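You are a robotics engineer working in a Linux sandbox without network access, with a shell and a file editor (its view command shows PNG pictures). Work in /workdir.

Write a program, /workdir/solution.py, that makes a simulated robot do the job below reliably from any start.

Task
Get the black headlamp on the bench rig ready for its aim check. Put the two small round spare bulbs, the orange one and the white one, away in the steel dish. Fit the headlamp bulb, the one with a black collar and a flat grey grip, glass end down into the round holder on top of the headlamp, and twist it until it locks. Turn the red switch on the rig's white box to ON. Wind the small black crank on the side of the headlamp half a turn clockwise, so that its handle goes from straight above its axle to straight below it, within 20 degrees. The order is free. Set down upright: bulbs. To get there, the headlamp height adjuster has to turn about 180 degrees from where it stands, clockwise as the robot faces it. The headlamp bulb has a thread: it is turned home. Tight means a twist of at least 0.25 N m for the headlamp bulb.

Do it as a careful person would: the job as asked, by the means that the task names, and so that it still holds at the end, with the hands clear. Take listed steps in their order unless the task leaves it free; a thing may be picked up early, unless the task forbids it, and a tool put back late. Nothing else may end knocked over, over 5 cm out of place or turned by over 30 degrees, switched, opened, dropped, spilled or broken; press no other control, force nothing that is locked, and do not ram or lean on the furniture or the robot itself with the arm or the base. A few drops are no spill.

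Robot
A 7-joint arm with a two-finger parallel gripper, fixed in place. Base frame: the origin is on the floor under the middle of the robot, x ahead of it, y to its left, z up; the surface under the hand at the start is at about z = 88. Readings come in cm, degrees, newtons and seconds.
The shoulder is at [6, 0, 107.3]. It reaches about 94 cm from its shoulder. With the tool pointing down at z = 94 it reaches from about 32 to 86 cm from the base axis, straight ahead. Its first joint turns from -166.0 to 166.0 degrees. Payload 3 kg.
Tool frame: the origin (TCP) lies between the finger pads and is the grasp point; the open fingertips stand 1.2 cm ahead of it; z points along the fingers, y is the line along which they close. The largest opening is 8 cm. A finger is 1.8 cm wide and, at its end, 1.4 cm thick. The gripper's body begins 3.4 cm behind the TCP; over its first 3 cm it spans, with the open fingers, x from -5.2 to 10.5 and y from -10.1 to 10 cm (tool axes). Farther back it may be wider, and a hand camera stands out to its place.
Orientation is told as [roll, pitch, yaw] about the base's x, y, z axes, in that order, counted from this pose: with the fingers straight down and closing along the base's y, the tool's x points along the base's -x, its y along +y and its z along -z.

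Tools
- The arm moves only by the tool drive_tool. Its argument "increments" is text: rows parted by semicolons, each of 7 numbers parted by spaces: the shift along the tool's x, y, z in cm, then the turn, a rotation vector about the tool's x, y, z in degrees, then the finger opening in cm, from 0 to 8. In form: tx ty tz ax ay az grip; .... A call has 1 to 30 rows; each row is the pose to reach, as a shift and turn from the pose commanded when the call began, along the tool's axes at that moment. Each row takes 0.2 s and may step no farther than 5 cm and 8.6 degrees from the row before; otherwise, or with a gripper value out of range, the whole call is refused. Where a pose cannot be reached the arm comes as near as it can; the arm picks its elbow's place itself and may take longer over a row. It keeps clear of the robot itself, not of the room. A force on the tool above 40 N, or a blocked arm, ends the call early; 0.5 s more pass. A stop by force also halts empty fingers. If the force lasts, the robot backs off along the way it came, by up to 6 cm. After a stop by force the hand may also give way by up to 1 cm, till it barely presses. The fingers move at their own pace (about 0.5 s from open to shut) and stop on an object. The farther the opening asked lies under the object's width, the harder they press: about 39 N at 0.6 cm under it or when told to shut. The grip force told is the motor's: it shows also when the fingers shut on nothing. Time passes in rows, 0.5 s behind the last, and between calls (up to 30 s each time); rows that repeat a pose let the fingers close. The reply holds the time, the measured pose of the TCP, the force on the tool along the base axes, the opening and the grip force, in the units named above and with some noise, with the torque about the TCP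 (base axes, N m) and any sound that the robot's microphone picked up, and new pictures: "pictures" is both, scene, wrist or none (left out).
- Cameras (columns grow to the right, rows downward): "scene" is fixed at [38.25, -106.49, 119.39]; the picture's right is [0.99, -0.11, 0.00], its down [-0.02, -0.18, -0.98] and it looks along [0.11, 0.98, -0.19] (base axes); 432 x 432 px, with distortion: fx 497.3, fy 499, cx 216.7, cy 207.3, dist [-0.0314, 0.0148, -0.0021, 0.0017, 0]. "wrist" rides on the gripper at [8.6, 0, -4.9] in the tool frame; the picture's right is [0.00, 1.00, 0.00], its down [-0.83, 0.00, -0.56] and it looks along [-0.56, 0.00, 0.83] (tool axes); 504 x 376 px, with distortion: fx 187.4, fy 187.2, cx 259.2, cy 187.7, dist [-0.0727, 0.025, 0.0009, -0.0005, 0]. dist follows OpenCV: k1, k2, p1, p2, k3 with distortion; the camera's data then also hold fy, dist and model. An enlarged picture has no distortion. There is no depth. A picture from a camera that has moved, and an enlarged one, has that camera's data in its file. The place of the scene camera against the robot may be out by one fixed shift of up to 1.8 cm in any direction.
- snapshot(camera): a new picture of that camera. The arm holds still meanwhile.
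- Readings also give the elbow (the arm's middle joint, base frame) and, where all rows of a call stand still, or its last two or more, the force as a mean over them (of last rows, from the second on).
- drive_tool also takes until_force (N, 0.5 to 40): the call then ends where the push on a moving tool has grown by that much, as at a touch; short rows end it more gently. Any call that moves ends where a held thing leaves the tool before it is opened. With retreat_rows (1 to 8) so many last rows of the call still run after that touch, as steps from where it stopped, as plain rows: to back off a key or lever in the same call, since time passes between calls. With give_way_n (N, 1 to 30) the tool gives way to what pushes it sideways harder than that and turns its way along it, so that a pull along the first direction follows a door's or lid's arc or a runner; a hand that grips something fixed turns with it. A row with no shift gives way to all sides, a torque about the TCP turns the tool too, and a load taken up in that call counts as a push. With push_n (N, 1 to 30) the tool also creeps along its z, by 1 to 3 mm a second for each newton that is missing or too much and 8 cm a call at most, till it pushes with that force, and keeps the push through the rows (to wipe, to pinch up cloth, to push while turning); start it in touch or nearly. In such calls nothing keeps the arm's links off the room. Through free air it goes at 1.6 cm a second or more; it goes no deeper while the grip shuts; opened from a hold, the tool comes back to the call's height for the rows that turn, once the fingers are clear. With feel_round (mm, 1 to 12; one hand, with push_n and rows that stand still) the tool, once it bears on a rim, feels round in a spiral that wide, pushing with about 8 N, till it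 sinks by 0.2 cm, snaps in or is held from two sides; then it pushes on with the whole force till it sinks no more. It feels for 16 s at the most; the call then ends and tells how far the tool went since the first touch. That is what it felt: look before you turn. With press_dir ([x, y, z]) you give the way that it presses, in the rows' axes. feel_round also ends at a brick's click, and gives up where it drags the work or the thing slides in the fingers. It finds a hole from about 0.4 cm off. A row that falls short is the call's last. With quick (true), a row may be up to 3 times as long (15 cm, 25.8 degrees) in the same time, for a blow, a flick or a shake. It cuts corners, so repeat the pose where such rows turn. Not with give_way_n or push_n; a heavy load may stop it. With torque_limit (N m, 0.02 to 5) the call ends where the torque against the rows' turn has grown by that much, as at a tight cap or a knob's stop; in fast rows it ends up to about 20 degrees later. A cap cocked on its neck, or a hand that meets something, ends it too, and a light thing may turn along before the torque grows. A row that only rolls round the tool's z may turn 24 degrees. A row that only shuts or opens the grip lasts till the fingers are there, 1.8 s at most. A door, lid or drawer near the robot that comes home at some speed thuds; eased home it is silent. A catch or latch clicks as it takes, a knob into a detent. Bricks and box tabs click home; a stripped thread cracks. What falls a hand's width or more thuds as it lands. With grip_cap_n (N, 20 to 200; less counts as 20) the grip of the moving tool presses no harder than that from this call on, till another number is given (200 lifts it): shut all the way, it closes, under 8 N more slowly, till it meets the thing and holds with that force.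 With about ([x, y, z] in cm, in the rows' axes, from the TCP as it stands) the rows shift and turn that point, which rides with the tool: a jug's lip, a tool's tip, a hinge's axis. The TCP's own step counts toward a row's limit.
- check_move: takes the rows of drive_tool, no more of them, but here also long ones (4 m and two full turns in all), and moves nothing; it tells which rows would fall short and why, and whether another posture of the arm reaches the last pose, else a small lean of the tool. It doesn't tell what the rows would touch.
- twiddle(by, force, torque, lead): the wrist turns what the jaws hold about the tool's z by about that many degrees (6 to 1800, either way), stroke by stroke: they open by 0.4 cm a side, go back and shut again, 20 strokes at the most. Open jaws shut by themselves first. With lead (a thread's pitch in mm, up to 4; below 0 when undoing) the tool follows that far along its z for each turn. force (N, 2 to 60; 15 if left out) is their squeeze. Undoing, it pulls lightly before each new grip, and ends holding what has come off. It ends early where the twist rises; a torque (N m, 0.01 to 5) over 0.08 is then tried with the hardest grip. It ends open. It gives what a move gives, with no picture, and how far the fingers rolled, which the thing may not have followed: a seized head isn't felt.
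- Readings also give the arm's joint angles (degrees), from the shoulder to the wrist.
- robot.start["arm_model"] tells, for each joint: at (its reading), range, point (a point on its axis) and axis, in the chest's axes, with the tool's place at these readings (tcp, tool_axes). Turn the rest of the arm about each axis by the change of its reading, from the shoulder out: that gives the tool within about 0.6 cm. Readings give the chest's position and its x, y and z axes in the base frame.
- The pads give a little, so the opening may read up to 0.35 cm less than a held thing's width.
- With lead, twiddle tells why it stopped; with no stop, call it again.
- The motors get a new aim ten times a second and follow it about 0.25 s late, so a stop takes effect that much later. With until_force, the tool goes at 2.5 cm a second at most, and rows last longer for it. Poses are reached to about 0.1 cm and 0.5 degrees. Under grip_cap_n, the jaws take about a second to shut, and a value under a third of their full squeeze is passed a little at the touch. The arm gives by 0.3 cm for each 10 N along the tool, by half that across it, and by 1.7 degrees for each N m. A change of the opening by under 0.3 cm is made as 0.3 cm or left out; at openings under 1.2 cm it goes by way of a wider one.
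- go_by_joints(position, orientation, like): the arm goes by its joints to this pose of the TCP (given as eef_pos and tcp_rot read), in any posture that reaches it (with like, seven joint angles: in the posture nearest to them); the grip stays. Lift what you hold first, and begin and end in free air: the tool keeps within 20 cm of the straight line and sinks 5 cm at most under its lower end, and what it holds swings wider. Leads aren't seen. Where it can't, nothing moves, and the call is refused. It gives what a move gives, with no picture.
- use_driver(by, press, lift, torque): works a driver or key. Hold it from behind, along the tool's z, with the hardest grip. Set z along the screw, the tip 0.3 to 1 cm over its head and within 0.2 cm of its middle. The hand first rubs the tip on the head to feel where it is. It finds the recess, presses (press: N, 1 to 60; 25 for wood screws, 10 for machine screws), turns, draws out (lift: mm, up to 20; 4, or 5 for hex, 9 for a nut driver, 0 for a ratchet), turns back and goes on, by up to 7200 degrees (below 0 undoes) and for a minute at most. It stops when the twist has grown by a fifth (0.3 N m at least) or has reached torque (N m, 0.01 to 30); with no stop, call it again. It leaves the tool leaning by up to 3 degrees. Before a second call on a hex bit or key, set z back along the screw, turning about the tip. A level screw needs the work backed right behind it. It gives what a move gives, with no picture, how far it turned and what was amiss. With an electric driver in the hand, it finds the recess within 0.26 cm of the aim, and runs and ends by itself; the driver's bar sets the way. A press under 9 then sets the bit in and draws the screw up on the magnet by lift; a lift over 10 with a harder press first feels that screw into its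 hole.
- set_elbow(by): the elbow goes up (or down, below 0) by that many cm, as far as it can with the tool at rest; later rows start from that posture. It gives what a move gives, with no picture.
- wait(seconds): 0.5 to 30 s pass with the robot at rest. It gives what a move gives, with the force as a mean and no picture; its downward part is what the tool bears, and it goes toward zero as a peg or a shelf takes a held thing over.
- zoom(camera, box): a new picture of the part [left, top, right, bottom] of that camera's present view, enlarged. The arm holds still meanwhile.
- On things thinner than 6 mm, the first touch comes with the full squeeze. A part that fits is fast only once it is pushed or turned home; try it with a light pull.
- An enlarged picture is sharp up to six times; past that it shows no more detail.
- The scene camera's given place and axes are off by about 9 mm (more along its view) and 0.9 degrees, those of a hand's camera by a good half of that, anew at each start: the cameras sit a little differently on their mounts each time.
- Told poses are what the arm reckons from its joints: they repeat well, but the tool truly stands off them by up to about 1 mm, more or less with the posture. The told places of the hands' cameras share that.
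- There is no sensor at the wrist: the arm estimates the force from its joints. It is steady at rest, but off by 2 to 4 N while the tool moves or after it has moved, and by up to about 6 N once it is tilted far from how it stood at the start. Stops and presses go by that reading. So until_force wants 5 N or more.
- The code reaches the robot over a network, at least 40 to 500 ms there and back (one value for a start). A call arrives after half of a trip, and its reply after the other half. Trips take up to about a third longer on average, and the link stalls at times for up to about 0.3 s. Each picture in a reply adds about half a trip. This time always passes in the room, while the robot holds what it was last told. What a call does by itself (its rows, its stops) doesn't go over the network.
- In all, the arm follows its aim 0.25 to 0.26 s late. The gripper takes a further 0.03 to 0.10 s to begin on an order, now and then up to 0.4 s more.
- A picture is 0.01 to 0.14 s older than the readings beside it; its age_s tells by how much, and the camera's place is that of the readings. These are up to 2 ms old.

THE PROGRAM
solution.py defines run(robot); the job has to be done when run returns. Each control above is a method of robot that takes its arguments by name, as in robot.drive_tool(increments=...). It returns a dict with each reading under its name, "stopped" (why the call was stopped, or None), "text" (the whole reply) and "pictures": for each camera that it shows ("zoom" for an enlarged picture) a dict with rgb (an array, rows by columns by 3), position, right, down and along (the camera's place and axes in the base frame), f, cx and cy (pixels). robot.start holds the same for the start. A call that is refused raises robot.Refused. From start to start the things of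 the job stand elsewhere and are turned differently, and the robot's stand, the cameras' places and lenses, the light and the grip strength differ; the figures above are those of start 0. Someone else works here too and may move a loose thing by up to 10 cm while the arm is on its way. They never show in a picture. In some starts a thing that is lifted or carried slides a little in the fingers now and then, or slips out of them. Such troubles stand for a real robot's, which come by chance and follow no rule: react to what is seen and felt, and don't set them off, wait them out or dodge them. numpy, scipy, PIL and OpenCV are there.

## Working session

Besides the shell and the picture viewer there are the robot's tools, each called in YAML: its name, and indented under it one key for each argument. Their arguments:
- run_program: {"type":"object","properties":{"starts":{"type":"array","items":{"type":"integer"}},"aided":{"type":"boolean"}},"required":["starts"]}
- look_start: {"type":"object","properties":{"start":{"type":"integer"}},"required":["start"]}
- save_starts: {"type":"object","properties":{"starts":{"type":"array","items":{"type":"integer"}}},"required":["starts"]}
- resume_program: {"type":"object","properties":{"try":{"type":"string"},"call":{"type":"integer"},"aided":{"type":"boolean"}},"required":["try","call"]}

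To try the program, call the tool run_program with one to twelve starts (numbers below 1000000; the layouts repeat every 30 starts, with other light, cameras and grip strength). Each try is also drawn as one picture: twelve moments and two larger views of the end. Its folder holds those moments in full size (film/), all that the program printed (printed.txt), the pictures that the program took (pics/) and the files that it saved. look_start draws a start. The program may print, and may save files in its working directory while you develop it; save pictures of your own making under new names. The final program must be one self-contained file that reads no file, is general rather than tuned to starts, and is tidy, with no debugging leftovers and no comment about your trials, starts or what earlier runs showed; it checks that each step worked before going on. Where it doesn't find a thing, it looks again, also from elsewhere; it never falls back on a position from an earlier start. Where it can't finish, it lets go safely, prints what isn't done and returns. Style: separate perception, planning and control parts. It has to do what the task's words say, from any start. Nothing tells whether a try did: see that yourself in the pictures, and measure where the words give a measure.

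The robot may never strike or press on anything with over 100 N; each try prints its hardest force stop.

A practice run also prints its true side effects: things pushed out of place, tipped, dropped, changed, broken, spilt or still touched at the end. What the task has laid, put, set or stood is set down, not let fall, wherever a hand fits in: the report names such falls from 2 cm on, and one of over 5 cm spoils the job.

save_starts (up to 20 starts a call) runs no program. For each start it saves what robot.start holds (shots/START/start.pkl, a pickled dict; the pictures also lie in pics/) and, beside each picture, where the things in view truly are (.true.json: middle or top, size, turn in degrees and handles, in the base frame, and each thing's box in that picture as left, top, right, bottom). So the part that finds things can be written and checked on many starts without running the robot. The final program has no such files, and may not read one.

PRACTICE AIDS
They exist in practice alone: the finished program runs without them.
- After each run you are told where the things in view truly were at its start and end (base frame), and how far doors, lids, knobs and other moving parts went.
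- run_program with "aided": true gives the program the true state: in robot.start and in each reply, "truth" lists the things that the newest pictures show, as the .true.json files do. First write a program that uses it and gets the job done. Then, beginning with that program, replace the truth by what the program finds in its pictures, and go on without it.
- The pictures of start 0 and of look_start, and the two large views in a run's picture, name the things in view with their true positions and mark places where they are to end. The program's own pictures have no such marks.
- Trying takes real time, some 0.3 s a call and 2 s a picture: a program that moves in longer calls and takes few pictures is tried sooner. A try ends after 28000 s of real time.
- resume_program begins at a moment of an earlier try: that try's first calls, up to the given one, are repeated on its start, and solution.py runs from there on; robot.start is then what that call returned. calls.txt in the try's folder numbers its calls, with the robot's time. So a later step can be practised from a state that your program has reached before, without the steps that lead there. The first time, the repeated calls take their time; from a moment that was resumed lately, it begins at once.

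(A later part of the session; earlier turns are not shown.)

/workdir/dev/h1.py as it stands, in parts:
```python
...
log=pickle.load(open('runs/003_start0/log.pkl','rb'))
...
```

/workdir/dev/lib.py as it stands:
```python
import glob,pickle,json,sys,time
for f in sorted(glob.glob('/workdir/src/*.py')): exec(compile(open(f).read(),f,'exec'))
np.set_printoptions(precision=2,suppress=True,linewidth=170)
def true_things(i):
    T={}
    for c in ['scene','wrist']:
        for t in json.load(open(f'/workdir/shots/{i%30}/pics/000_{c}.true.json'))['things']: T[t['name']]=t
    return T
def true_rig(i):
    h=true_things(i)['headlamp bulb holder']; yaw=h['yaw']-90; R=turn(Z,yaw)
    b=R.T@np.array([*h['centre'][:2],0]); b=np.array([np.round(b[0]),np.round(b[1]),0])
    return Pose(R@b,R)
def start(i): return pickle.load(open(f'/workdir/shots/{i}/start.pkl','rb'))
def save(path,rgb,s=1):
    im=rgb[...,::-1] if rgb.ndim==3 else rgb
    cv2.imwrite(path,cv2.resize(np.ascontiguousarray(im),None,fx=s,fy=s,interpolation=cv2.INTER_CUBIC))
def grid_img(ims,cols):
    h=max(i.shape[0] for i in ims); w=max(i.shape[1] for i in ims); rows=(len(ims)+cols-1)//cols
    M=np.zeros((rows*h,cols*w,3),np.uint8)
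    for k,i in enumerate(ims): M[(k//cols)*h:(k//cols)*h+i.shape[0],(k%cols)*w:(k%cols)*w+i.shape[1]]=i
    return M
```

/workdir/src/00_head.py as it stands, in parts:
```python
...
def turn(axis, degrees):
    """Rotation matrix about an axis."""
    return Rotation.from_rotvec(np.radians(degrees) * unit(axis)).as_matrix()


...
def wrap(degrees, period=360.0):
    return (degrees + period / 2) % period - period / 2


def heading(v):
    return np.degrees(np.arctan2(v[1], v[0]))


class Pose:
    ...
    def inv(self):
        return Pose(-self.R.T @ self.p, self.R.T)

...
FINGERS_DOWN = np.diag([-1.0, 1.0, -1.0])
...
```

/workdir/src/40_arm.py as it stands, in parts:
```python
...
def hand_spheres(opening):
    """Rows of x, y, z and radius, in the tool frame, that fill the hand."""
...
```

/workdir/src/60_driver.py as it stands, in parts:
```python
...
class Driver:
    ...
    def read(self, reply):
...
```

View /workdir/dev/m1.png

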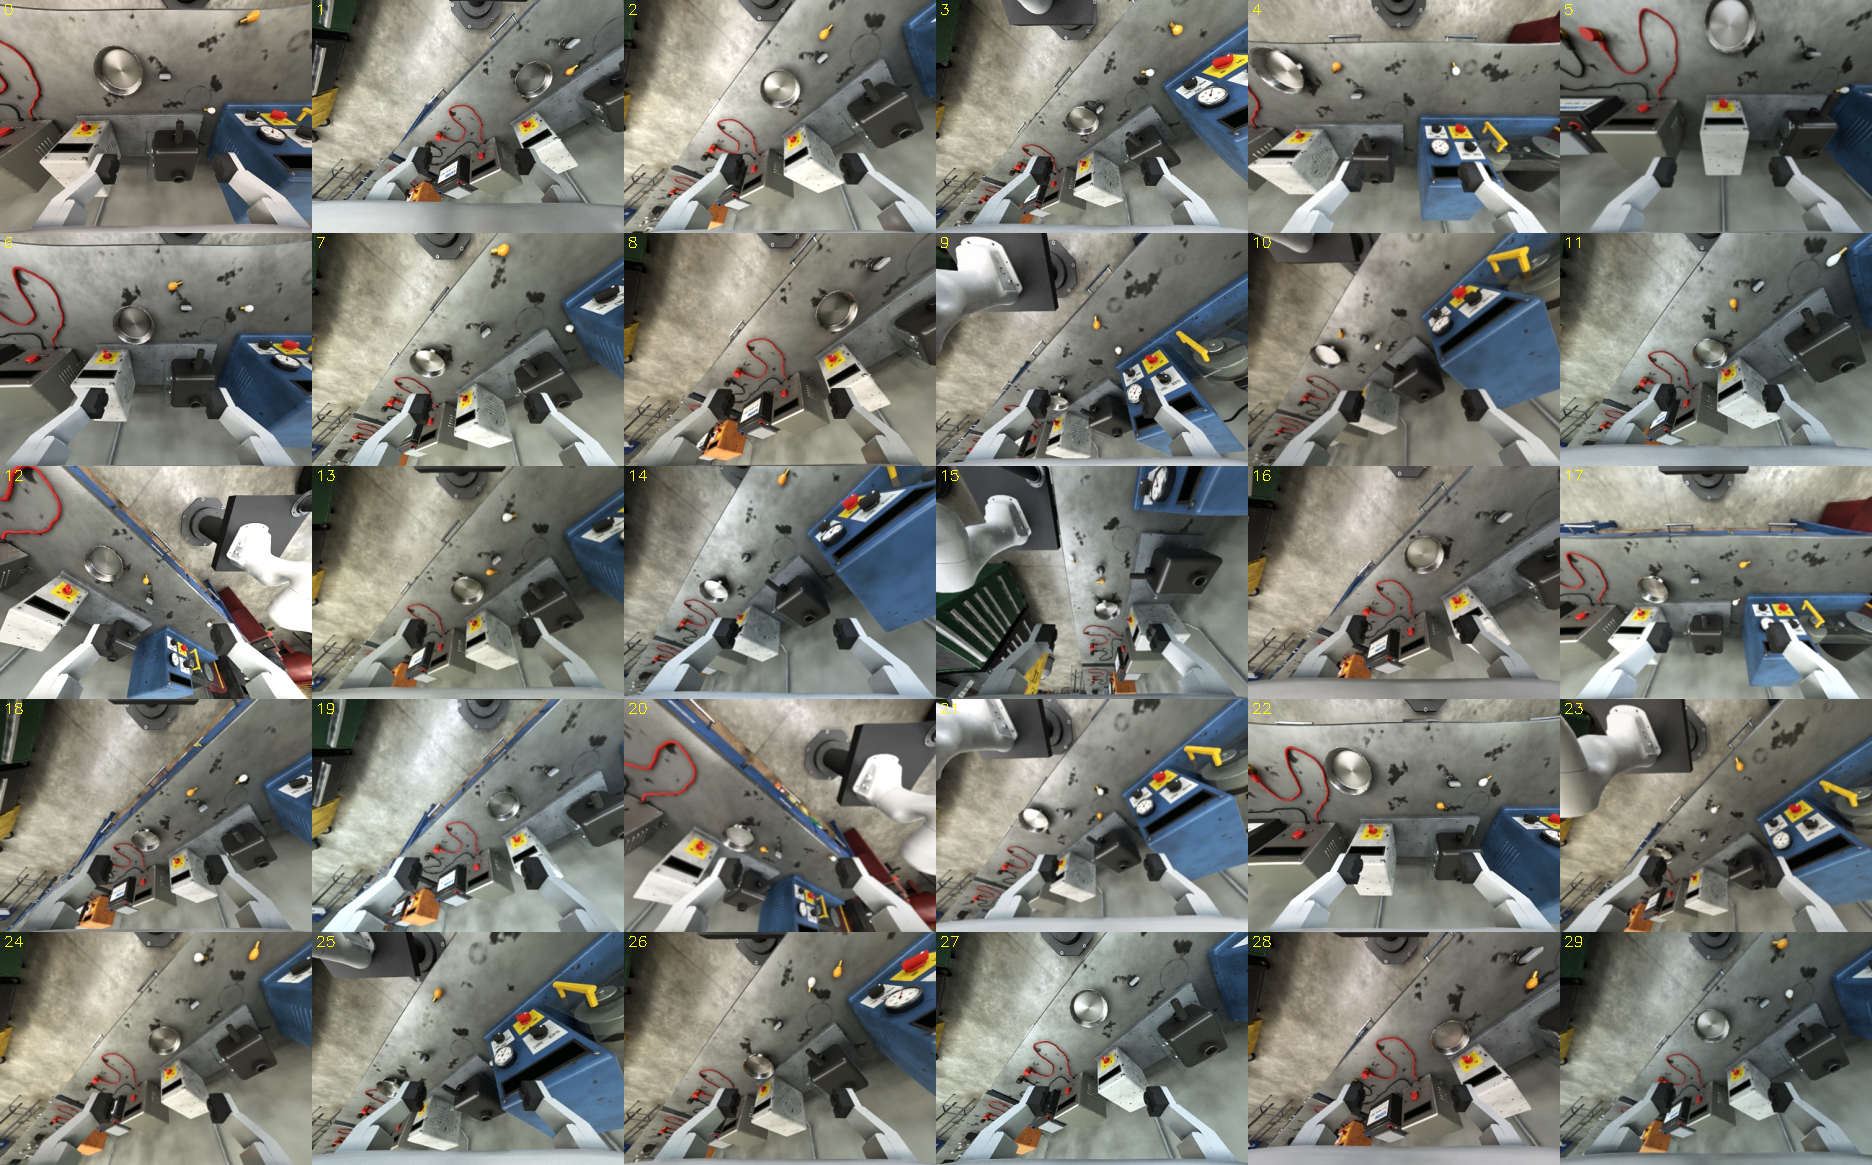

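View /workdir/dev/m2.png

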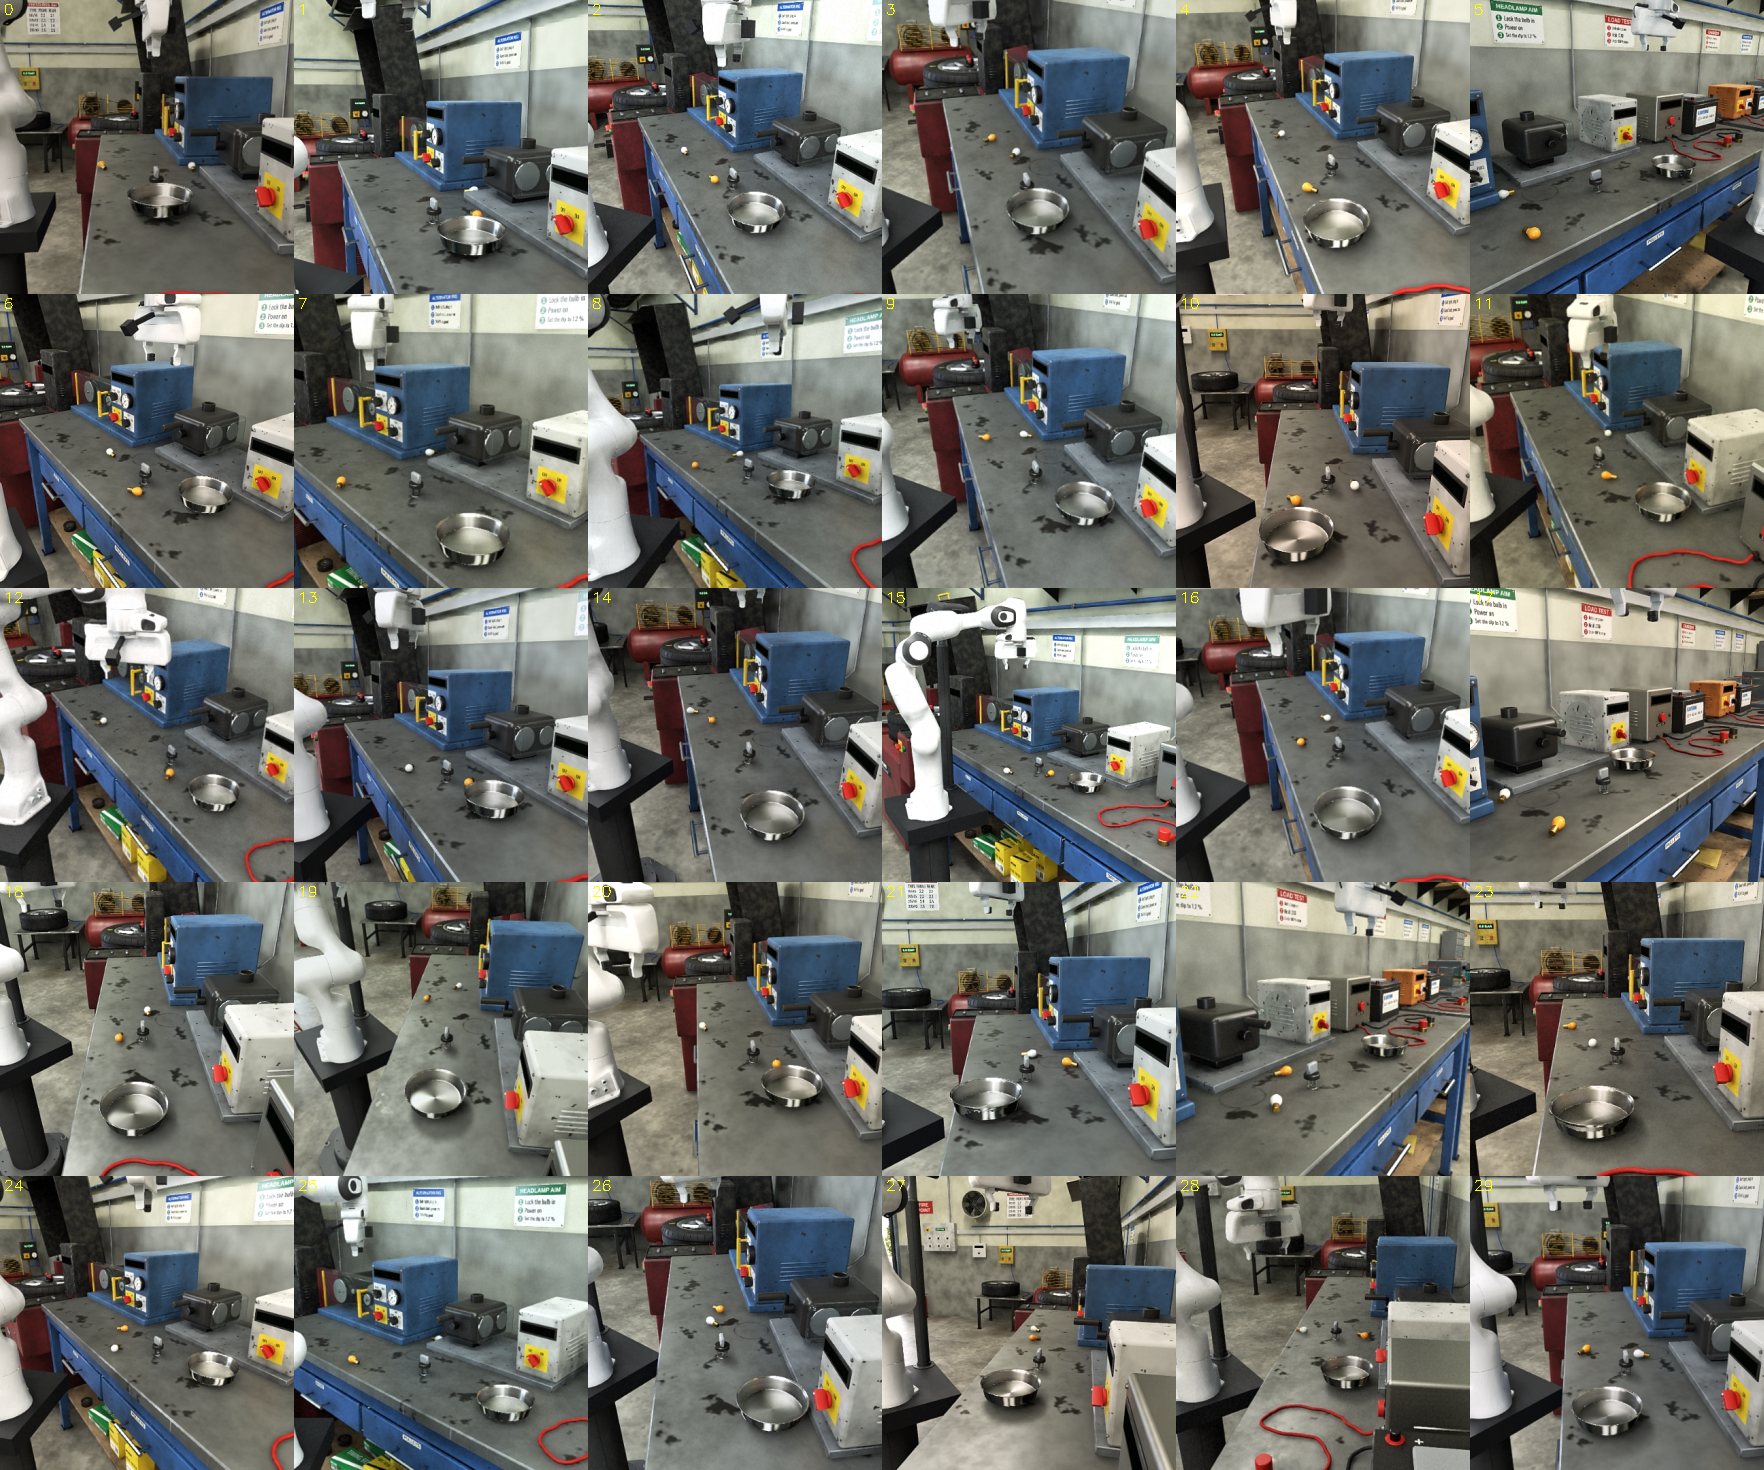

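```bash
cd /workdir; cat dev/c5.py dev/h1.py; cat > dev/v2.py <<'E'
exec(open('/workdir/dev/lib.py').read())
L=pickle.load(open('runs/007_start7/log.pkl','rb'))
print([(t,p['rgb'].shape) for t,p in L])
ims=[p['rgb'] for t,p in L if t in('alley','alleyz')]+[p['rgb'] for t,p in L if t=='view'][:3]
save('dev/m1.png',grid_img(ims,3),1.1)
E
python dev/v2.py
```

```text
exec(open('/workdir/dev/lib.py').read())
log=pickle.load(open('runs/007_start7/log.pkl','rb')); rig=true_rig(7)
vs=[View(p,hand_in_view=True) for t,p in log if t=='view']; m,h,n=calibrate_mount(vs,rig); print(m.p,h,n)
al=[View(p,m,t=='alley') for t,p in log if t.startswith('alley')]
def boxes(v,s,B):
    im=cv2.resize(np.clip(255*(v.rgb/255.)**0.7,0,255).astype(np.uint8),None,fx=s,fy=s,interpolation=cv2.INTER_CUBIC)
    for lo,hi in B:
        lo=np.maximum(lo,[-99,-99,88])
        C=np.array(list(itertools.product(*zip(lo,hi))),float)
        for a,b in itertools.combinations(C,2):
            if np.sum(a!=b)==1:
                P=rig(np.linspace(a,b,200)); P=P[v.shows(P)]
                if len(P)>1: cv2.polylines(im,[np.round(((v.project(P)+.5)*s-.5)*16).astype(np.int32)],False,(0,255,0),1,cv2.LINE_AA,4)
    return im
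if __name__=='__main__':
    B=[FIXTURES[k] for k in ['rig plate','headlamp','blue plate','blue box','blue controls']]
    save('dev/m1.png',grid_img([boxes(al[k],1.3,B) for k in [0,2,4,1,3,5]],3))
exec(open('/workdir/dev/lib.py').read())
log=pickle.load(open('runs/003_start0/log.pkl','rb'))
zs=[View(r['pictures']['zoom']) for t,r in log if 'zoom' in r['pictures']][4:6]
tools=[tool_pose([48.0,-20.05,108.03],0),tool_pose([47.99,-19.96,107.98],90.2)]
off=eval(sys.argv[1]); ims=[]
for v,T in zip(zs,tools):
    T=T.shifted(off); s=3
    im=cv2.resize(np.clip(255*(v.rgb/255.)**0.7,0,255).astype(np.uint8),None,fx=s,fy=s,interpolation=cv2.INTER_CUBIC)
    S=placed(hand_spheres(8),T); uv=(v.project(S[:,:3])+.5)*s; rr=S[:,3]*v.focal[0]*s/v.pose.inv()(S[:,:3])[:,2]
    m=np.zeros(im.shape[:2],np.uint8)
    for c,r in zip(uv,rr): cv2.circle(m,(int(c[0]),int(c[1])),int(r),255,-1)
    cv2.drawContours(im,cv2.findContours(m,cv2.RETR_LIST,cv2.CHAIN_APPROX_NONE)[0],-1,(255,0,0),1)
    c=(v.project(T([8.6,0,-4.9]))+.5)*s; cv2.circle(im,(int(c[0]),int(c[1])),3,(0,255,0),-1)
    ims.append(im[200:1050,240:1230])
save('dev/m1.png',grid_img(ims,2))
[('view', (376, 504, 3)), ('view', (376, 504, 3)), ('view', (376, 504, 3)), ('view', (376, 504, 3)), ('view', (376, 504, 3)), ('view', (376, 504, 3)), ('view', (376, 504, 3)), ('alley', (376, 504, 3)), ('alleyz', (376, 504, 3)), ('alley', (376, 504, 3)), ('alleyz', (376, 504, 3)), ('alley', (376, 504, 3)), ('alleyz', (376, 504, 3)), ('sw', (432, 432, 3)), ('cr', (432, 432, 3))]
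```

View /workdir/dev/m1.png

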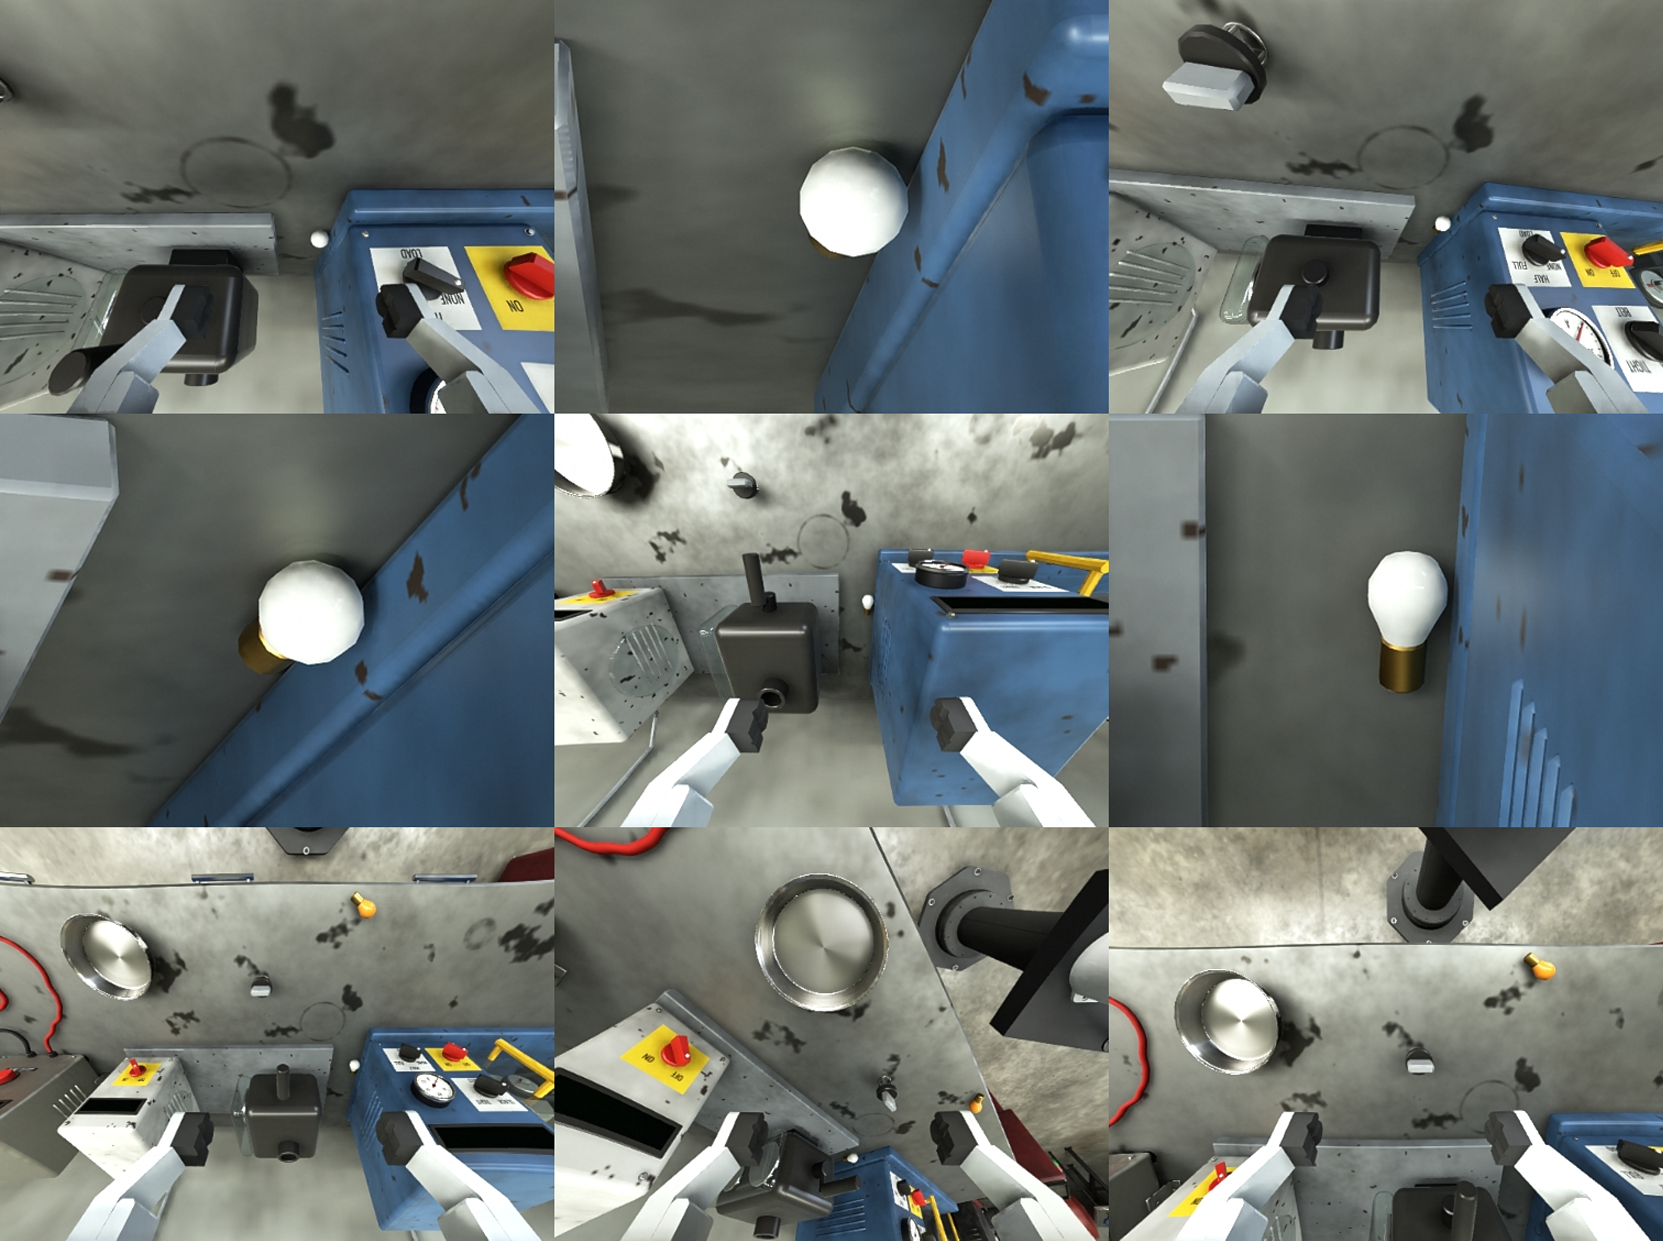

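```bash
cd /workdir; python dev/h1.py "[0.25,0,1.45]"
```

```text
(no output)
```

View /workdir/dev/m1.png

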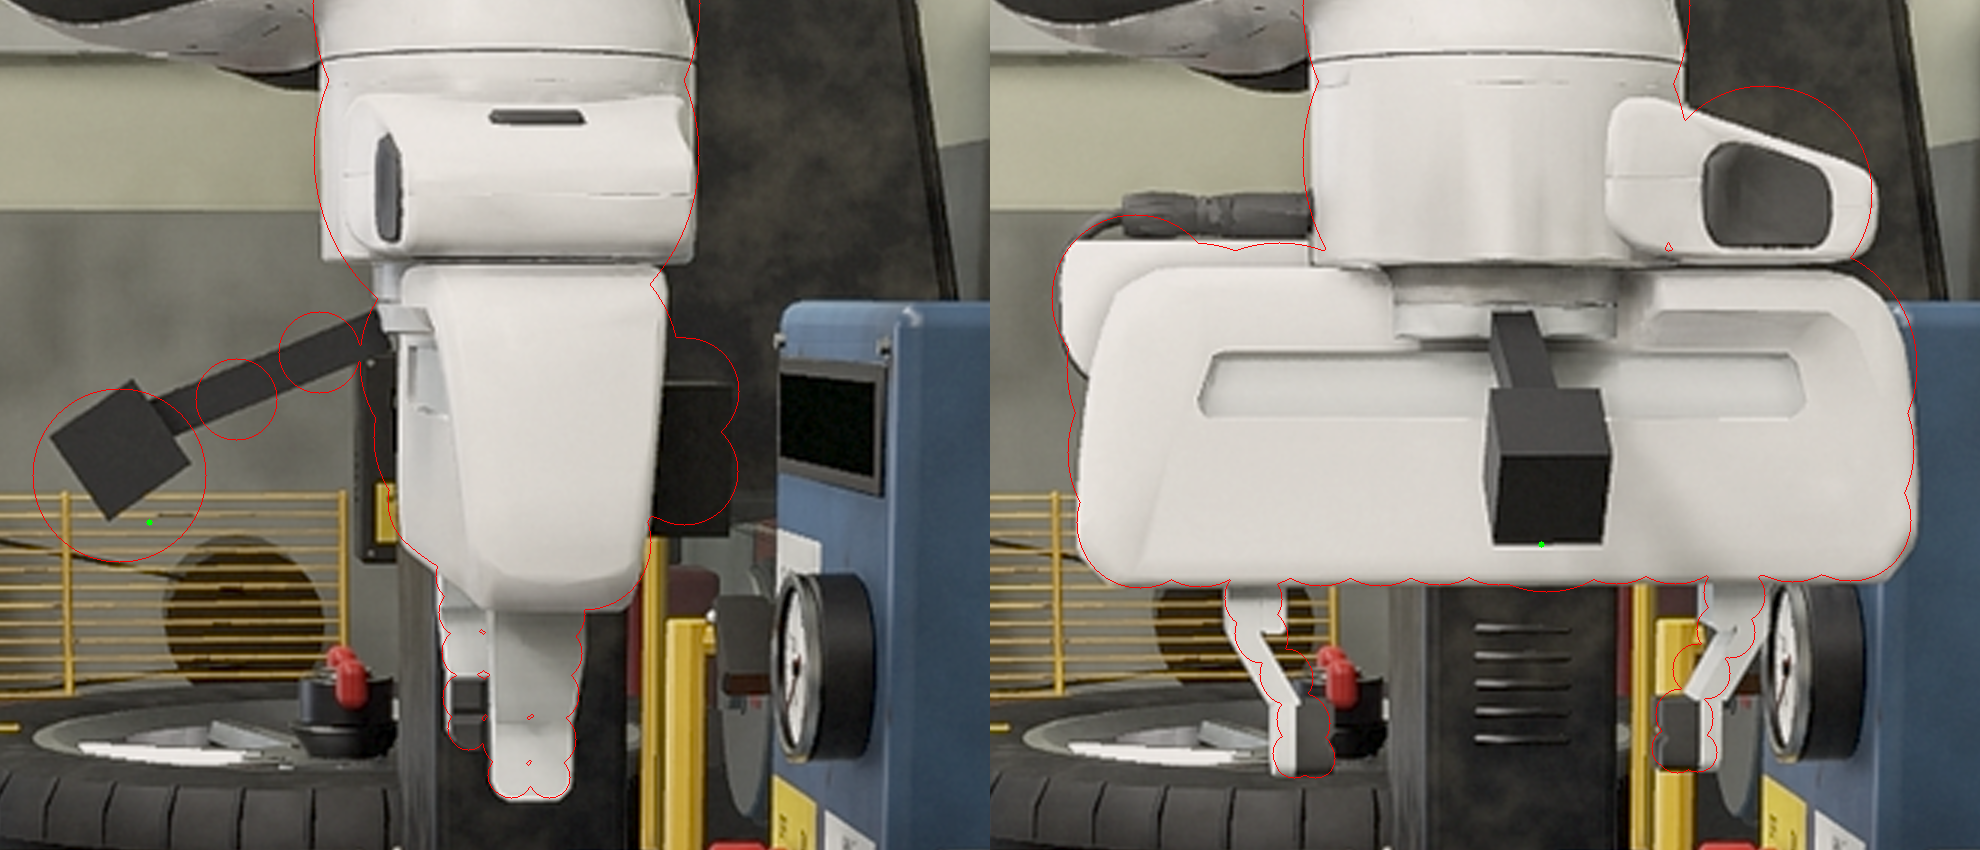

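```bash
cd /workdir; cat > dev/k3.py <<'E'
exec(open('/workdir/dev/lib.py').read())
from scipy.optimize import differential_evolution
FX={"bench": ((-48.5, -200, 0), (10, 200, 88)),"wall": ((9, -200, 0), (40, 200, 300)),
    "rig plate": ((-16.1, -41.5, 80), (10, 11.1, 89.9)),"white box": ((-14.2, -41, 80), (10, -27, 108.5)),
    "headlamp": ((-12, -11, 92.3), (7, 7.0, 105)),"holder":((-2.2,-2.2,100),(2.2,2.2,107.7)),"hub":((-15,-2.3,97.7),(-12,0.3,103.8)),"handle":((-22,-2.1,101.7),(-12,0.1,103.9)),
    "blue plate": ((-20, 19.3, 80), (10, 100, 90.4)),"blue box": ((-19, 19.7, 80), (10, 100, 118)),
    "blue controls": ((-22.3, 21, 93.5), (-18, 100, 110.5))}
LO=np.array([v[0] for v in FX.values()],float); HI=np.array([v[1] for v in FX.values()],float)
def hand(op):
    H=hand_spheres(op); H=H[~np.all(np.isclose(H[:,:3],[9.3,0,-6.0]),1)]
    C=np.array([9.25,0,-6.5])+np.array(list(itertools.product([-.9,.9],repeat=3)))@turn(Y,34).T
    ex=[(x,-6.5,-12.7,1.9) for x in(-2,2)]+[(x,-7.7,-12.2,1.4) for x in(-2.2,0,2.2)]
    return np.vstack([H,np.column_stack([C,np.full(8,.35)]),ex])
def gaps(R,p,H):
    c=np.einsum('mij,nj->mni',R,H[:,:3])+p[:,None]
    b=np.maximum(LO[:,None,None]-c,c-HI[:,None,None]); d=np.linalg.norm(np.maximum(b,0),axis=-1)+np.minimum(b.max(-1),0)-H[:,3]
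    d[0,:,:24]+=0.8
    return d
def Rs(az,lean,side):
    return Rotation.from_euler('ZYX',np.column_stack([az,-lean,side]),degrees=True).as_matrix()@FINGERS_DOWN
def search(target,op,box,azr):
    H=hand(op)
    def mk(v):
        R=Rs(*v[:3]); return R,target-np.einsum('mij,jm->mi',R,v[3:6])
    def f(v): return -gaps(*mk(v),H).min((0,2))
    r=differential_evolution(f,[azr,(-85,85),(-30,30),*box],vectorized=True,updating='deferred',popsize=15,maxiter=60,seed=1,polish=False,tol=1e-4)
    d=gaps(*mk(r.x[:,None]),H)[:,0]; o=np.argsort(d.min(1))[:3]
    return round(-r.fun,2),r.x.round(1),[(list(FX)[k],H[d[k].argmin(),:3].round(0).tolist()) for k in o]
if __name__=='__main__':
  for i in [5,7,25,1,0,17]:
    rig=true_rig(i); t=true_things(i)['brake light bulb']; u=turn(Z,t['yaw'])@X; g=rig.inv()(np.array(t['centre'])+1.2*u); g[2]=89.25
    print(i,g,int(wrap(t['yaw']-heading(rig.R[:,0]))))
    for azr in [(-45,45),(45,135),(-135,-45),(135,225)]:
        for op,ym in [(3.6,.3),(8,2.5)]:
            r=search(g,op,[(-.45,.45),(-ym,ym),(-.2,.8)],azr)
            if r[0]>-1.5: print('  grasp',op,*r)
E
time python dev/k3.py
```

```text
5 [-18.63  17.68  89.25] 101
  grasp 3.6 0.14 [44.9 34.1 13.7 -0.4 -0.3  0.8] [('blue plate', [-0.0, 2.0, 1.0]), ('rig plate', [1.0, -9.0, -5.0]), ('bench', [10.0, -1.0, -6.0])]
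  grasp 8 0.84 [44.6 34.7 13.2  0.  -2.3  0.8] [('blue box', [-4.0, 0.0, -6.0]), ('rig plate', [1.0, -9.0, -5.0]), ('bench', [0.0, -5.0, 1.0])]
  grasp 3.6 0.96 [76.4 31.7 -3.3 -0.4 -0.3  0.8] [('blue plate', [-0.0, 2.0, 1.0]), ('headlamp', [2.0, -8.0, -12.0]), ('bench', [0.0, 3.0, 1.0])]
  grasp 8 1.13 [78.9 31.6  0.4 -0.4 -1.8  0.8] [('bench', [0.0, -5.0, 1.0]), ('blue box', [-4.0, -2.0, -6.0]), ('headlamp', [2.0, -8.0, -12.0])]
  grasp 3.6 0.66 [-90.2 -50.   21.   -0.2   0.3   0.8] [('bench', [-0.0, -3.0, 1.0]), ('handle', [0.0, 0.0, -21.0]), ('blue plate', [0.0, -2.0, 1.0])]
  grasp 8 0.97 [-115.8  -54.5    0.2   -0.4    1.1    0.8] [('rig plate', [-1.0, 7.0, -5.0]), ('blue box', [10.0, -1.0, -6.0]), ('bench', [-4.0, -2.0, -6.0])]
  grasp 3.6 0.12 [225.  -45.6  -8.5   0.4   0.3   0.8] [('blue plate', [0.0, -2.0, 1.0]), ('rig plate', [-1.0, 9.0, -5.0]), ('blue box', [10.0, -1.0, -6.0])]
  grasp 8 0.95 [199.2 -53.6 -21.9  -0.4   2.3   0.8] [('blue controls', [0.0, -5.0, -0.0]), ('bench', [-4.0, 2.0, -6.0]), ('rig plate', [-1.0, 9.0, -5.0])]
7 [-10.21  17.42  89.25] -180
  grasp 8 -1.25 [-44.9  -8.4  21.1   0.4   2.5   0.8] [('blue box', [1.0, 9.0, -5.0]), ('headlamp', [0.0, 0.0, -17.0]), ('bench', [-0.0, -5.0, 1.0])]
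  grasp 3.6 -0.0 [ 86.7  24.7 -16.5  -0.4  -0.3   0.8] [('blue box', [-4.0, 2.0, -6.0]), ('rig plate', [9.0, 1.0, -5.0]), ('headlamp', [8.0, -1.0, -7.0])]
  grasp 8 0.1 [92.8 22.2 -9.8 -0.4 -2.5  0.8] [('headlamp', [0.0, 0.0, -17.0]), ('bench', [0.0, 5.0, 1.0]), ('blue box', [-4.0, 2.0, -6.0])]
  grasp 3.6 -1.29 [-99.6 -43.5  12.4   0.3   0.2   0.8] [('blue box', [10.0, -1.0, -6.0]), ('handle', [0.0, 0.0, -24.0]), ('headlamp', [0.0, 0.0, -14.0])]
  grasp 8 -1.18 [-112.7  -44.5   -5.2    0.1    2.4    0.8] [('blue box', [10.0, -1.0, -6.0]), ('headlamp', [0.0, 9.0, -10.0]), ('handle', [0.0, 0.0, -24.0])]
25 [-7.64 12.28 89.25] -81
  grasp 3.6 -1.03 [-45.    7.4  14.1  -0.4  -0.3  -0.1] [('rig plate', [-0.0, -2.0, -0.0]), ('headlamp', [0.0, -5.0, -9.0]), ('blue box', [10.0, 1.0, -6.0])]
  grasp 8 -0.7 [-45.    9.8  -4.2   0.    2.5   0.8] [('blue box', [0.0, 9.0, -10.0]), ('rig plate', [0.0, -4.0, 1.0]), ('headlamp', [0.0, -5.0, -9.0])]
  grasp 3.6 0.23 [ 70.2   5.6 -30.    0.4   0.3   0.8] [('rig plate', [0.0, -2.0, 1.0]), ('headlamp', [9.0, -1.0, -5.0]), ('blue box', [0.0, 0.0, -24.0])]
  grasp 8 0.09 [ 64.4   2.6 -16.7   0.3  -0.3   0.8] [('bench', [0.0, 5.0, 1.0]), ('rig plate', [0.0, -4.0, 1.0]), ('headlamp', [6.0, 0.0, -8.0])]
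  grasp 3.6 -0.94 [-50.3   8.   23.9  -0.4  -0.3   0.4] [('rig plate', [-0.0, -2.0, -0.0]), ('blue box', [10.0, 1.0, -6.0]), ('headlamp', [-4.0, -2.0, -8.0])]
  grasp 8 -0.57 [-47.2  11.4  -4.9   0.4   2.5   0.8] [('blue box', [0.0, 9.0, -10.0]), ('rig plate', [0.0, -4.0, 1.0]), ('headlamp', [-4.0, -2.0, -6.0])]
  grasp 3.6 -1.44 [149.6 -21.7 -22.9   0.4   0.3   0.7] [('headlamp', [10.0, 1.0, -6.0]), ('rig plate', [0.0, 3.0, 1.0]), ('blue box', [-1.0, -9.0, -5.0])]
  grasp 8 -1.16 [176.4 -56.    1.8  -0.4  -2.5   0.8] [('headlamp', [1.0, 4.0, -5.0]), ('rig plate', [-4.0, 0.0, -6.0]), ('blue box', [0.0, -7.0, -9.0])]
1 [-10.72  13.3   89.25] -25
  grasp 3.6 -0.48 [-45.    1.3  17.7  -0.4   0.2   0.8] [('headlamp', [-4.0, -2.0, -8.0]), ('blue box', [1.0, 9.0, -5.0]), ('rig plate', [-0.0, -2.0, -0.0])]
  grasp 8 -0.4 [-44.1  -6.2  -6.2  -0.4   2.4   0.8] [('rig plate', [-0.0, -4.0, 1.0]), ('headlamp', [-4.0, -2.0, -6.0]), ('blue box', [0.0, 7.0, -9.0])]
  grasp 3.6 0.87 [ 79.5   4.5 -13.3   0.1  -0.3   0.8] [('blue box', [-4.0, 2.0, -6.0]), ('rig plate', [0.0, -3.0, 1.0]), ('headlamp', [9.0, -1.0, -5.0])]
  grasp 8 1.08 [85.3  5.4 -3.6  0.2 -2.5  0.8] [('blue box', [-4.0, 2.0, -6.0]), ('headlamp', [2.0, -6.0, -13.0]), ('rig plate', [0.0, -5.0, -0.0])]
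  grasp 3.6 -0.37 [-48.1   2.9  18.4  -0.3   0.    0.7] [('rig plate', [-0.0, -3.0, -1.0]), ('blue box', [9.0, 1.0, -5.0]), ('headlamp', [-4.0, -2.0, -8.0])]
  grasp 8 -0.27 [-55.8   0.8  11.8  -0.4   2.5   0.7] [('rig plate', [-0.0, -4.0, 1.0]), ('blue box', [9.0, 1.0, -5.0]), ('headlamp', [-4.0, 0.0, -8.0])]
  grasp 3.6 -0.96 [194.1 -65.8 -10.4  -0.2   0.2   0.8] [('rig plate', [-0.0, 2.0, -0.0]), ('blue box', [1.0, -9.0, -5.0]), ('bench', [-4.0, 2.0, -6.0])]
  grasp 8 -0.53 [209.7 -61.9  19.3   0.1  -2.5   0.8] [('headlamp', [0.0, 6.0, -2.0]), ('bench', [-4.0, -2.0, -6.0]), ('rig plate', [-0.0, 4.0, 1.0])]
0 [-17.6   14.3   89.25] 85
  grasp 3.6 0.8 [-44.5 -22.2  20.2  -0.4  -0.3   0.8] [('bench', [-0.0, -3.0, 1.0]), ('blue box', [1.0, 9.0, -5.0]), ('headlamp', [0.0, 0.0, -17.0])]
  grasp 8 0.78 [44.4 30.6 -7.2  0.4 -2.5  0.8] [('rig plate', [0.0, -5.0, -0.0]), ('bench', [0.0, 5.0, 1.0]), ('blue box', [-4.0, 2.0, -6.0])]
  grasp 3.6 1.51 [102.   15.2  -0.8   0.3  -0.3   0.8] [('blue box', [-4.0, -2.0, -6.0]), ('bench', [0.0, 3.0, 1.0]), ('headlamp', [2.0, -6.0, -13.0])]
  grasp 8 1.6 [112.8  14.3   0.    0.4  -2.4   0.8] [('bench', [0.0, -5.0, 1.0]), ('blue box', [-1.0, -9.0, -5.0]), ('headlamp', [10.0, -1.0, -6.0])]
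  grasp 3.6 1.01 [-62.  -27.3  12.4  -0.4   0.2   0.8] [('bench', [-0.0, -3.0, 1.0]), ('handle', [0.0, 0.0, -21.0]), ('blue controls', [10.0, 1.0, -6.0])]
  grasp 8 1.29 [-55.4 -13.4   0.9   0.3   2.5   0.8] [('bench', [-0.0, -5.0, 1.0]), ('blue controls', [10.0, 1.0, -6.0]), ('blue box', [1.0, 9.0, -5.0])]
  grasp 3.6 0.76 [224.9 -47.2  16.   -0.4   0.3   0.5] [('rig plate', [-0.0, 2.0, -0.0]), ('bench', [-0.0, -3.0, 1.0]), ('blue box', [10.0, -1.0, -6.0])]
  grasp 8 0.87 [223.7 -39.   21.7  -0.4  -2.5   0.8] [('bench', [-0.0, -5.0, 1.0]), ('rig plate', [-0.0, 4.0, 1.0]), ('blue controls', [1.0, -9.0, -5.0])]
17 [-15.7   13.01  89.25] -48
  grasp 3.6 0.72 [-45.   -7.8  18.7  -0.4   0.    0.8] [('bench', [-0.0, -3.0, 1.0]), ('blue box', [1.0, 9.0, -5.0]), ('headlamp', [-4.0, 2.0, -8.0])]
  grasp 8 1.0 [-45.   -0.2   4.5   0.4   2.5   0.8] [('blue box', [1.0, 9.0, -5.0]), ('headlamp', [-4.0, 2.0, -8.0]), ('bench', [-0.0, -5.0, 1.0])]
  grasp 3.6 1.49 [98.1  5.9 -2.2  0.4 -0.3  0.8] [('blue box', [-4.0, -2.0, -6.0]), ('bench', [0.0, 3.0, 1.0]), ('rig plate', [0.0, -2.0, -0.0])]
  grasp 8 1.6 [106.    4.2   0.    0.4  -2.3   0.8] [('bench', [0.0, -5.0, 1.0]), ('blue box', [-4.0, -2.0, -6.0]), ('headlamp', [10.0, -1.0, -6.0])]
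  grasp 3.6 0.85 [-50.4  -7.8  14.8  -0.4   0.2   0.8] [('bench', [-0.0, -3.0, 1.0]), ('headlamp', [-4.0, 2.0, -8.0]), ('blue box', [1.0, 9.0, -5.0])]
  grasp 8 1.27 [-52.   -0.4   2.4   0.3   2.5   0.8] [('blue controls', [10.0, 1.0, -6.0]), ('bench', [-0.0, -5.0, 1.0]), ('blue box', [0.0, 7.0, -9.0])]
  grasp 3.6 -0.12 [221.8 -38.5  30.   -0.4  -0.3   0.8] [('rig plate', [-0.0, 2.0, 1.0]), ('blue controls', [0.0, -8.0, -7.0]), ('blue box', [10.0, -1.0, -6.0])]
  grasp 8 0.74 [220.8 -54.5  28.1  -0.4  -2.5   0.8] [('blue plate', [1.0, -9.0, -5.0]), ('headlamp', [0.0, 5.0, 1.0]), ('rig plate', [-0.0, 4.0, 1.0])]
real	0m26.063s
user	0m21.687s
sys	0m4.567s
```

```bash
cd /workdir; cat > dev/k4.py <<'E'
exec(open('/workdir/dev/k3.py').read().split("if __name__")[0])
for i in [7,25]:
    rig=true_rig(i); t=true_things(i)['brake light bulb']; u=rig.R.T@turn(Z,t['yaw'])@X; g=rig.inv()(np.array(t['centre']))+1.2*u; g[2]=89.25
    print(i,g,u)
    for name,tg in [('behind45',g+[.9,0,.9]),('top',g+[0,0,1.25]),('neck',g-1.8*u+[.8,0,0]),('base',g-3*u+[.75,0,-.3]),('basetop',g-3*u+[0,0,.3])]:
      for azr in [(45,135)]:
        for op,yb in [(8,(-4.01,-4)),(8,(-5.4,-4)),(0,(-1,1))]:
            r=search(tg,op,[(-.7,.7),yb,(1.1,1.2)],azr)
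            if r[0]>-1.5: print(' ',name,op,*r)
E
time python dev/k4.py
```

```text
7 [-10.21  17.42  89.25] [-1. -0.  0.]
  behind45 8 0.63 [ 94.4  22.4 -12.4  -0.7  -4.    1.2] [('blue box', [-4.0, 2.0, -6.0]), ('bench', [0.0, 5.0, 1.0]), ('headlamp', [10.0, -1.0, -6.0])]
  behind45 8 0.83 [97.2 21.5 -9.6 -0.7 -5.4  1.2] [('headlamp', [0.0, 0.0, -17.0]), ('blue box', [-4.0, -2.0, -6.0]), ('bench', [0.0, 5.0, 1.0])]
  behind45 0 0.2 [ 94.   22.7 -29.9  -0.7  -1.    1.2] [('blue box', [-4.0, 2.0, -6.0]), ('headlamp', [8.0, -1.0, -7.0]), ('rig plate', [9.0, 1.0, -5.0])]
  top 8 0.79 [ 98.2  21.6 -13.9  -0.7  -4.    1.2] [('bench', [0.0, 5.0, 1.0]), ('blue box', [-4.0, -2.0, -6.0]), ('headlamp', [2.0, -6.0, -13.0])]
  top 8 1.03 [101.2  20.4 -10.4  -0.7  -5.4   1.2] [('blue box', [-4.0, -2.0, -6.0]), ('headlamp', [10.0, -1.0, -6.0]), ('bench', [0.0, 5.0, 1.0])]
  top 0 0.26 [ 95.   22.5 -29.3  -0.7  -1.    1.1] [('headlamp', [9.0, -1.0, -5.0]), ('blue box', [-4.0, 2.0, -6.0]), ('rig plate', [9.0, 1.0, -5.0])]
  neck 8 -0.0 [ 88.5  22.5 -10.6  -0.7  -4.    1.2] [('blue box', [-4.0, 2.0, -6.0]), ('bench', [0.0, 5.0, 1.0]), ('headlamp', [0.0, 0.0, -17.0])]
  neck 8 0.21 [92.6 19.6 -8.  -0.7 -5.4  1.2] [('headlamp', [0.0, 0.0, -17.0]), ('bench', [0.0, 5.0, 1.0]), ('blue box', [-4.0, 2.0, -6.0])]
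  neck 0 -0.26 [ 82.4  26.3 -18.2  -0.4  -1.    1.1] [('blue box', [-4.0, 2.0, -6.0]), ('headlamp', [8.0, -1.0, -7.0]), ('rig plate', [9.0, 1.0, -5.0])]
  base 8 -0.29 [ 85.2  23.2 -10.5  -0.7  -4.    1.2] [('bench', [0.0, 5.0, 1.0]), ('headlamp', [0.0, 0.0, -17.0]), ('blue box', [-4.0, 2.0, -6.0])]
  base 8 -0.12 [88.8 21.1 -8.1 -0.7 -5.4  1.2] [('headlamp', [0.0, 0.0, -17.0]), ('blue box', [-4.0, 2.0, -6.0]), ('bench', [0.0, 5.0, 1.0])]
  base 0 -0.37 [ 80.5  25.5 -17.3  -0.5  -0.9   1.2] [('rig plate', [9.0, 1.0, -5.0]), ('headlamp', [9.0, -1.0, -8.0]), ('blue box', [-4.0, 2.0, -6.0])]
  basetop 8 0.02 [ 87.3  24.6 -12.4  -0.7  -4.    1.2] [('blue box', [-4.0, 2.0, -6.0]), ('headlamp', [0.0, 0.0, -17.0]), ('bench', [0.0, 5.0, 1.0])]
  basetop 8 0.2 [92.  20.9 -9.8 -0.7 -5.4  1.2] [('blue box', [-4.0, 2.0, -6.0]), ('headlamp', [0.0, 0.0, -17.0]), ('bench', [0.0, 5.0, 1.0])]
  basetop 0 -0.33 [ 84.2  29.3 -19.4   0.2  -1.    1.1] [('blue box', [-4.0, 2.0, -6.0]), ('headlamp', [9.0, -1.0, -8.0]), ('rig plate', [9.0, 1.0, -5.0])]
25 [-7.64 12.28 89.25] [ 0.16 -0.99  0.  ]
  behind45 8 0.76 [ 77.7   5.1 -13.7   0.4  -4.    1.2] [('rig plate', [0.0, -5.0, 1.0]), ('headlamp', [9.0, -1.0, -5.0]), ('blue box', [-4.0, 2.0, -6.0])]
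  behind45 8 0.99 [ 83.3   5.  -10.6   0.6  -5.4   1.2] [('headlamp', [9.0, -1.0, -5.0]), ('bench', [0.0, 5.0, 1.0]), ('blue box', [-4.0, 2.0, -6.0])]
  behind45 0 0.61 [ 70.5   6.7 -29.8   0.2  -1.    1.2] [('headlamp', [2.0, -8.0, -12.0]), ('blue box', [-4.0, 2.0, -8.0]), ('rig plate', [0.0, -1.0, 1.0])]
  top 8 1.05 [ 82.1   3.6 -14.1   0.4  -4.    1.2] [('headlamp', [2.0, -6.0, -13.0]), ('blue box', [-4.0, 2.0, -6.0]), ('bench', [0.0, 5.0, 1.0])]
  top 8 1.23 [86.5  3.6 -8.9  0.7 -5.4  1.2] [('rig plate', [0.0, -4.0, 1.0]), ('headlamp', [9.0, -1.0, -5.0]), ('blue box', [-4.0, 2.0, -6.0])]
  top 0 0.83 [ 75.2   5.5 -30.    0.2  -1.    1.2] [('headlamp', [2.0, -8.0, -12.0]), ('rig plate', [0.0, -0.0, 1.0]), ('blue box', [-4.0, 2.0, -8.0])]
  neck 8 0.62 [79.1  7.5 -7.9 -0.7 -4.   1.2] [('blue box', [-4.0, 2.0, -6.0]), ('headlamp', [2.0, -6.0, -13.0]), ('bench', [0.0, 5.0, 1.0])]
  neck 8 0.92 [83.7  6.6 -5.1 -0.7 -5.4  1.2] [('blue box', [-4.0, 2.0, -6.0]), ('headlamp', [2.0, -6.0, -13.0]), ('bench', [0.0, 5.0, 1.0])]
  neck 0 0.49 [ 74.1   9.7 -27.3  -0.7  -0.9   1.2] [('headlamp', [9.0, -1.0, -5.0]), ('blue box', [-4.0, 2.0, -6.0]), ('bench', [1.0, 9.0, -5.0])]
  base 8 0.42 [81.3 13.2 -6.6 -0.7 -4.   1.2] [('blue box', [-4.0, 2.0, -6.0]), ('headlamp', [9.0, -1.0, -5.0]), ('bench', [0.0, 5.0, 1.0])]
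  base 8 0.65 [86.4 11.4 -4.6 -0.7 -5.4  1.2] [('bench', [0.0, 5.0, 1.0]), ('headlamp', [9.0, -1.0, -5.0]), ('blue box', [-4.0, 2.0, -6.0])]
  base 0 0.21 [ 78.   15.2 -26.1  -0.7  -1.    1.2] [('blue box', [-4.0, 2.0, -6.0]), ('headlamp', [9.0, -1.0, -5.0]), ('bench', [1.0, 9.0, -5.0])]
  basetop 8 0.67 [85.4 12.4 -8.9 -0.7 -4.   1.2] [('headlamp', [9.0, -1.0, -5.0]), ('blue box', [-4.0, 2.0, -6.0]), ('bench', [0.0, 5.0, 1.0])]
  basetop 8 1.0 [89.4 11.1 -6.  -0.7 -5.4  1.2] [('bench', [0.0, 5.0, 1.0]), ('blue box', [-4.0, 2.0, -6.0]), ('headlamp', [2.0, -6.0, -13.0])]
  basetop 0 0.36 [ 81.7  14.3 -28.5  -0.7  -0.9   1.2] [('blue box', [-4.0, 2.0, -6.0]), ('headlamp', [9.0, -1.0, -5.0]), ('bench', [1.0, 9.0, -5.0])]
real	0m16.245s
user	0m13.847s
sys	0m2.592s
```

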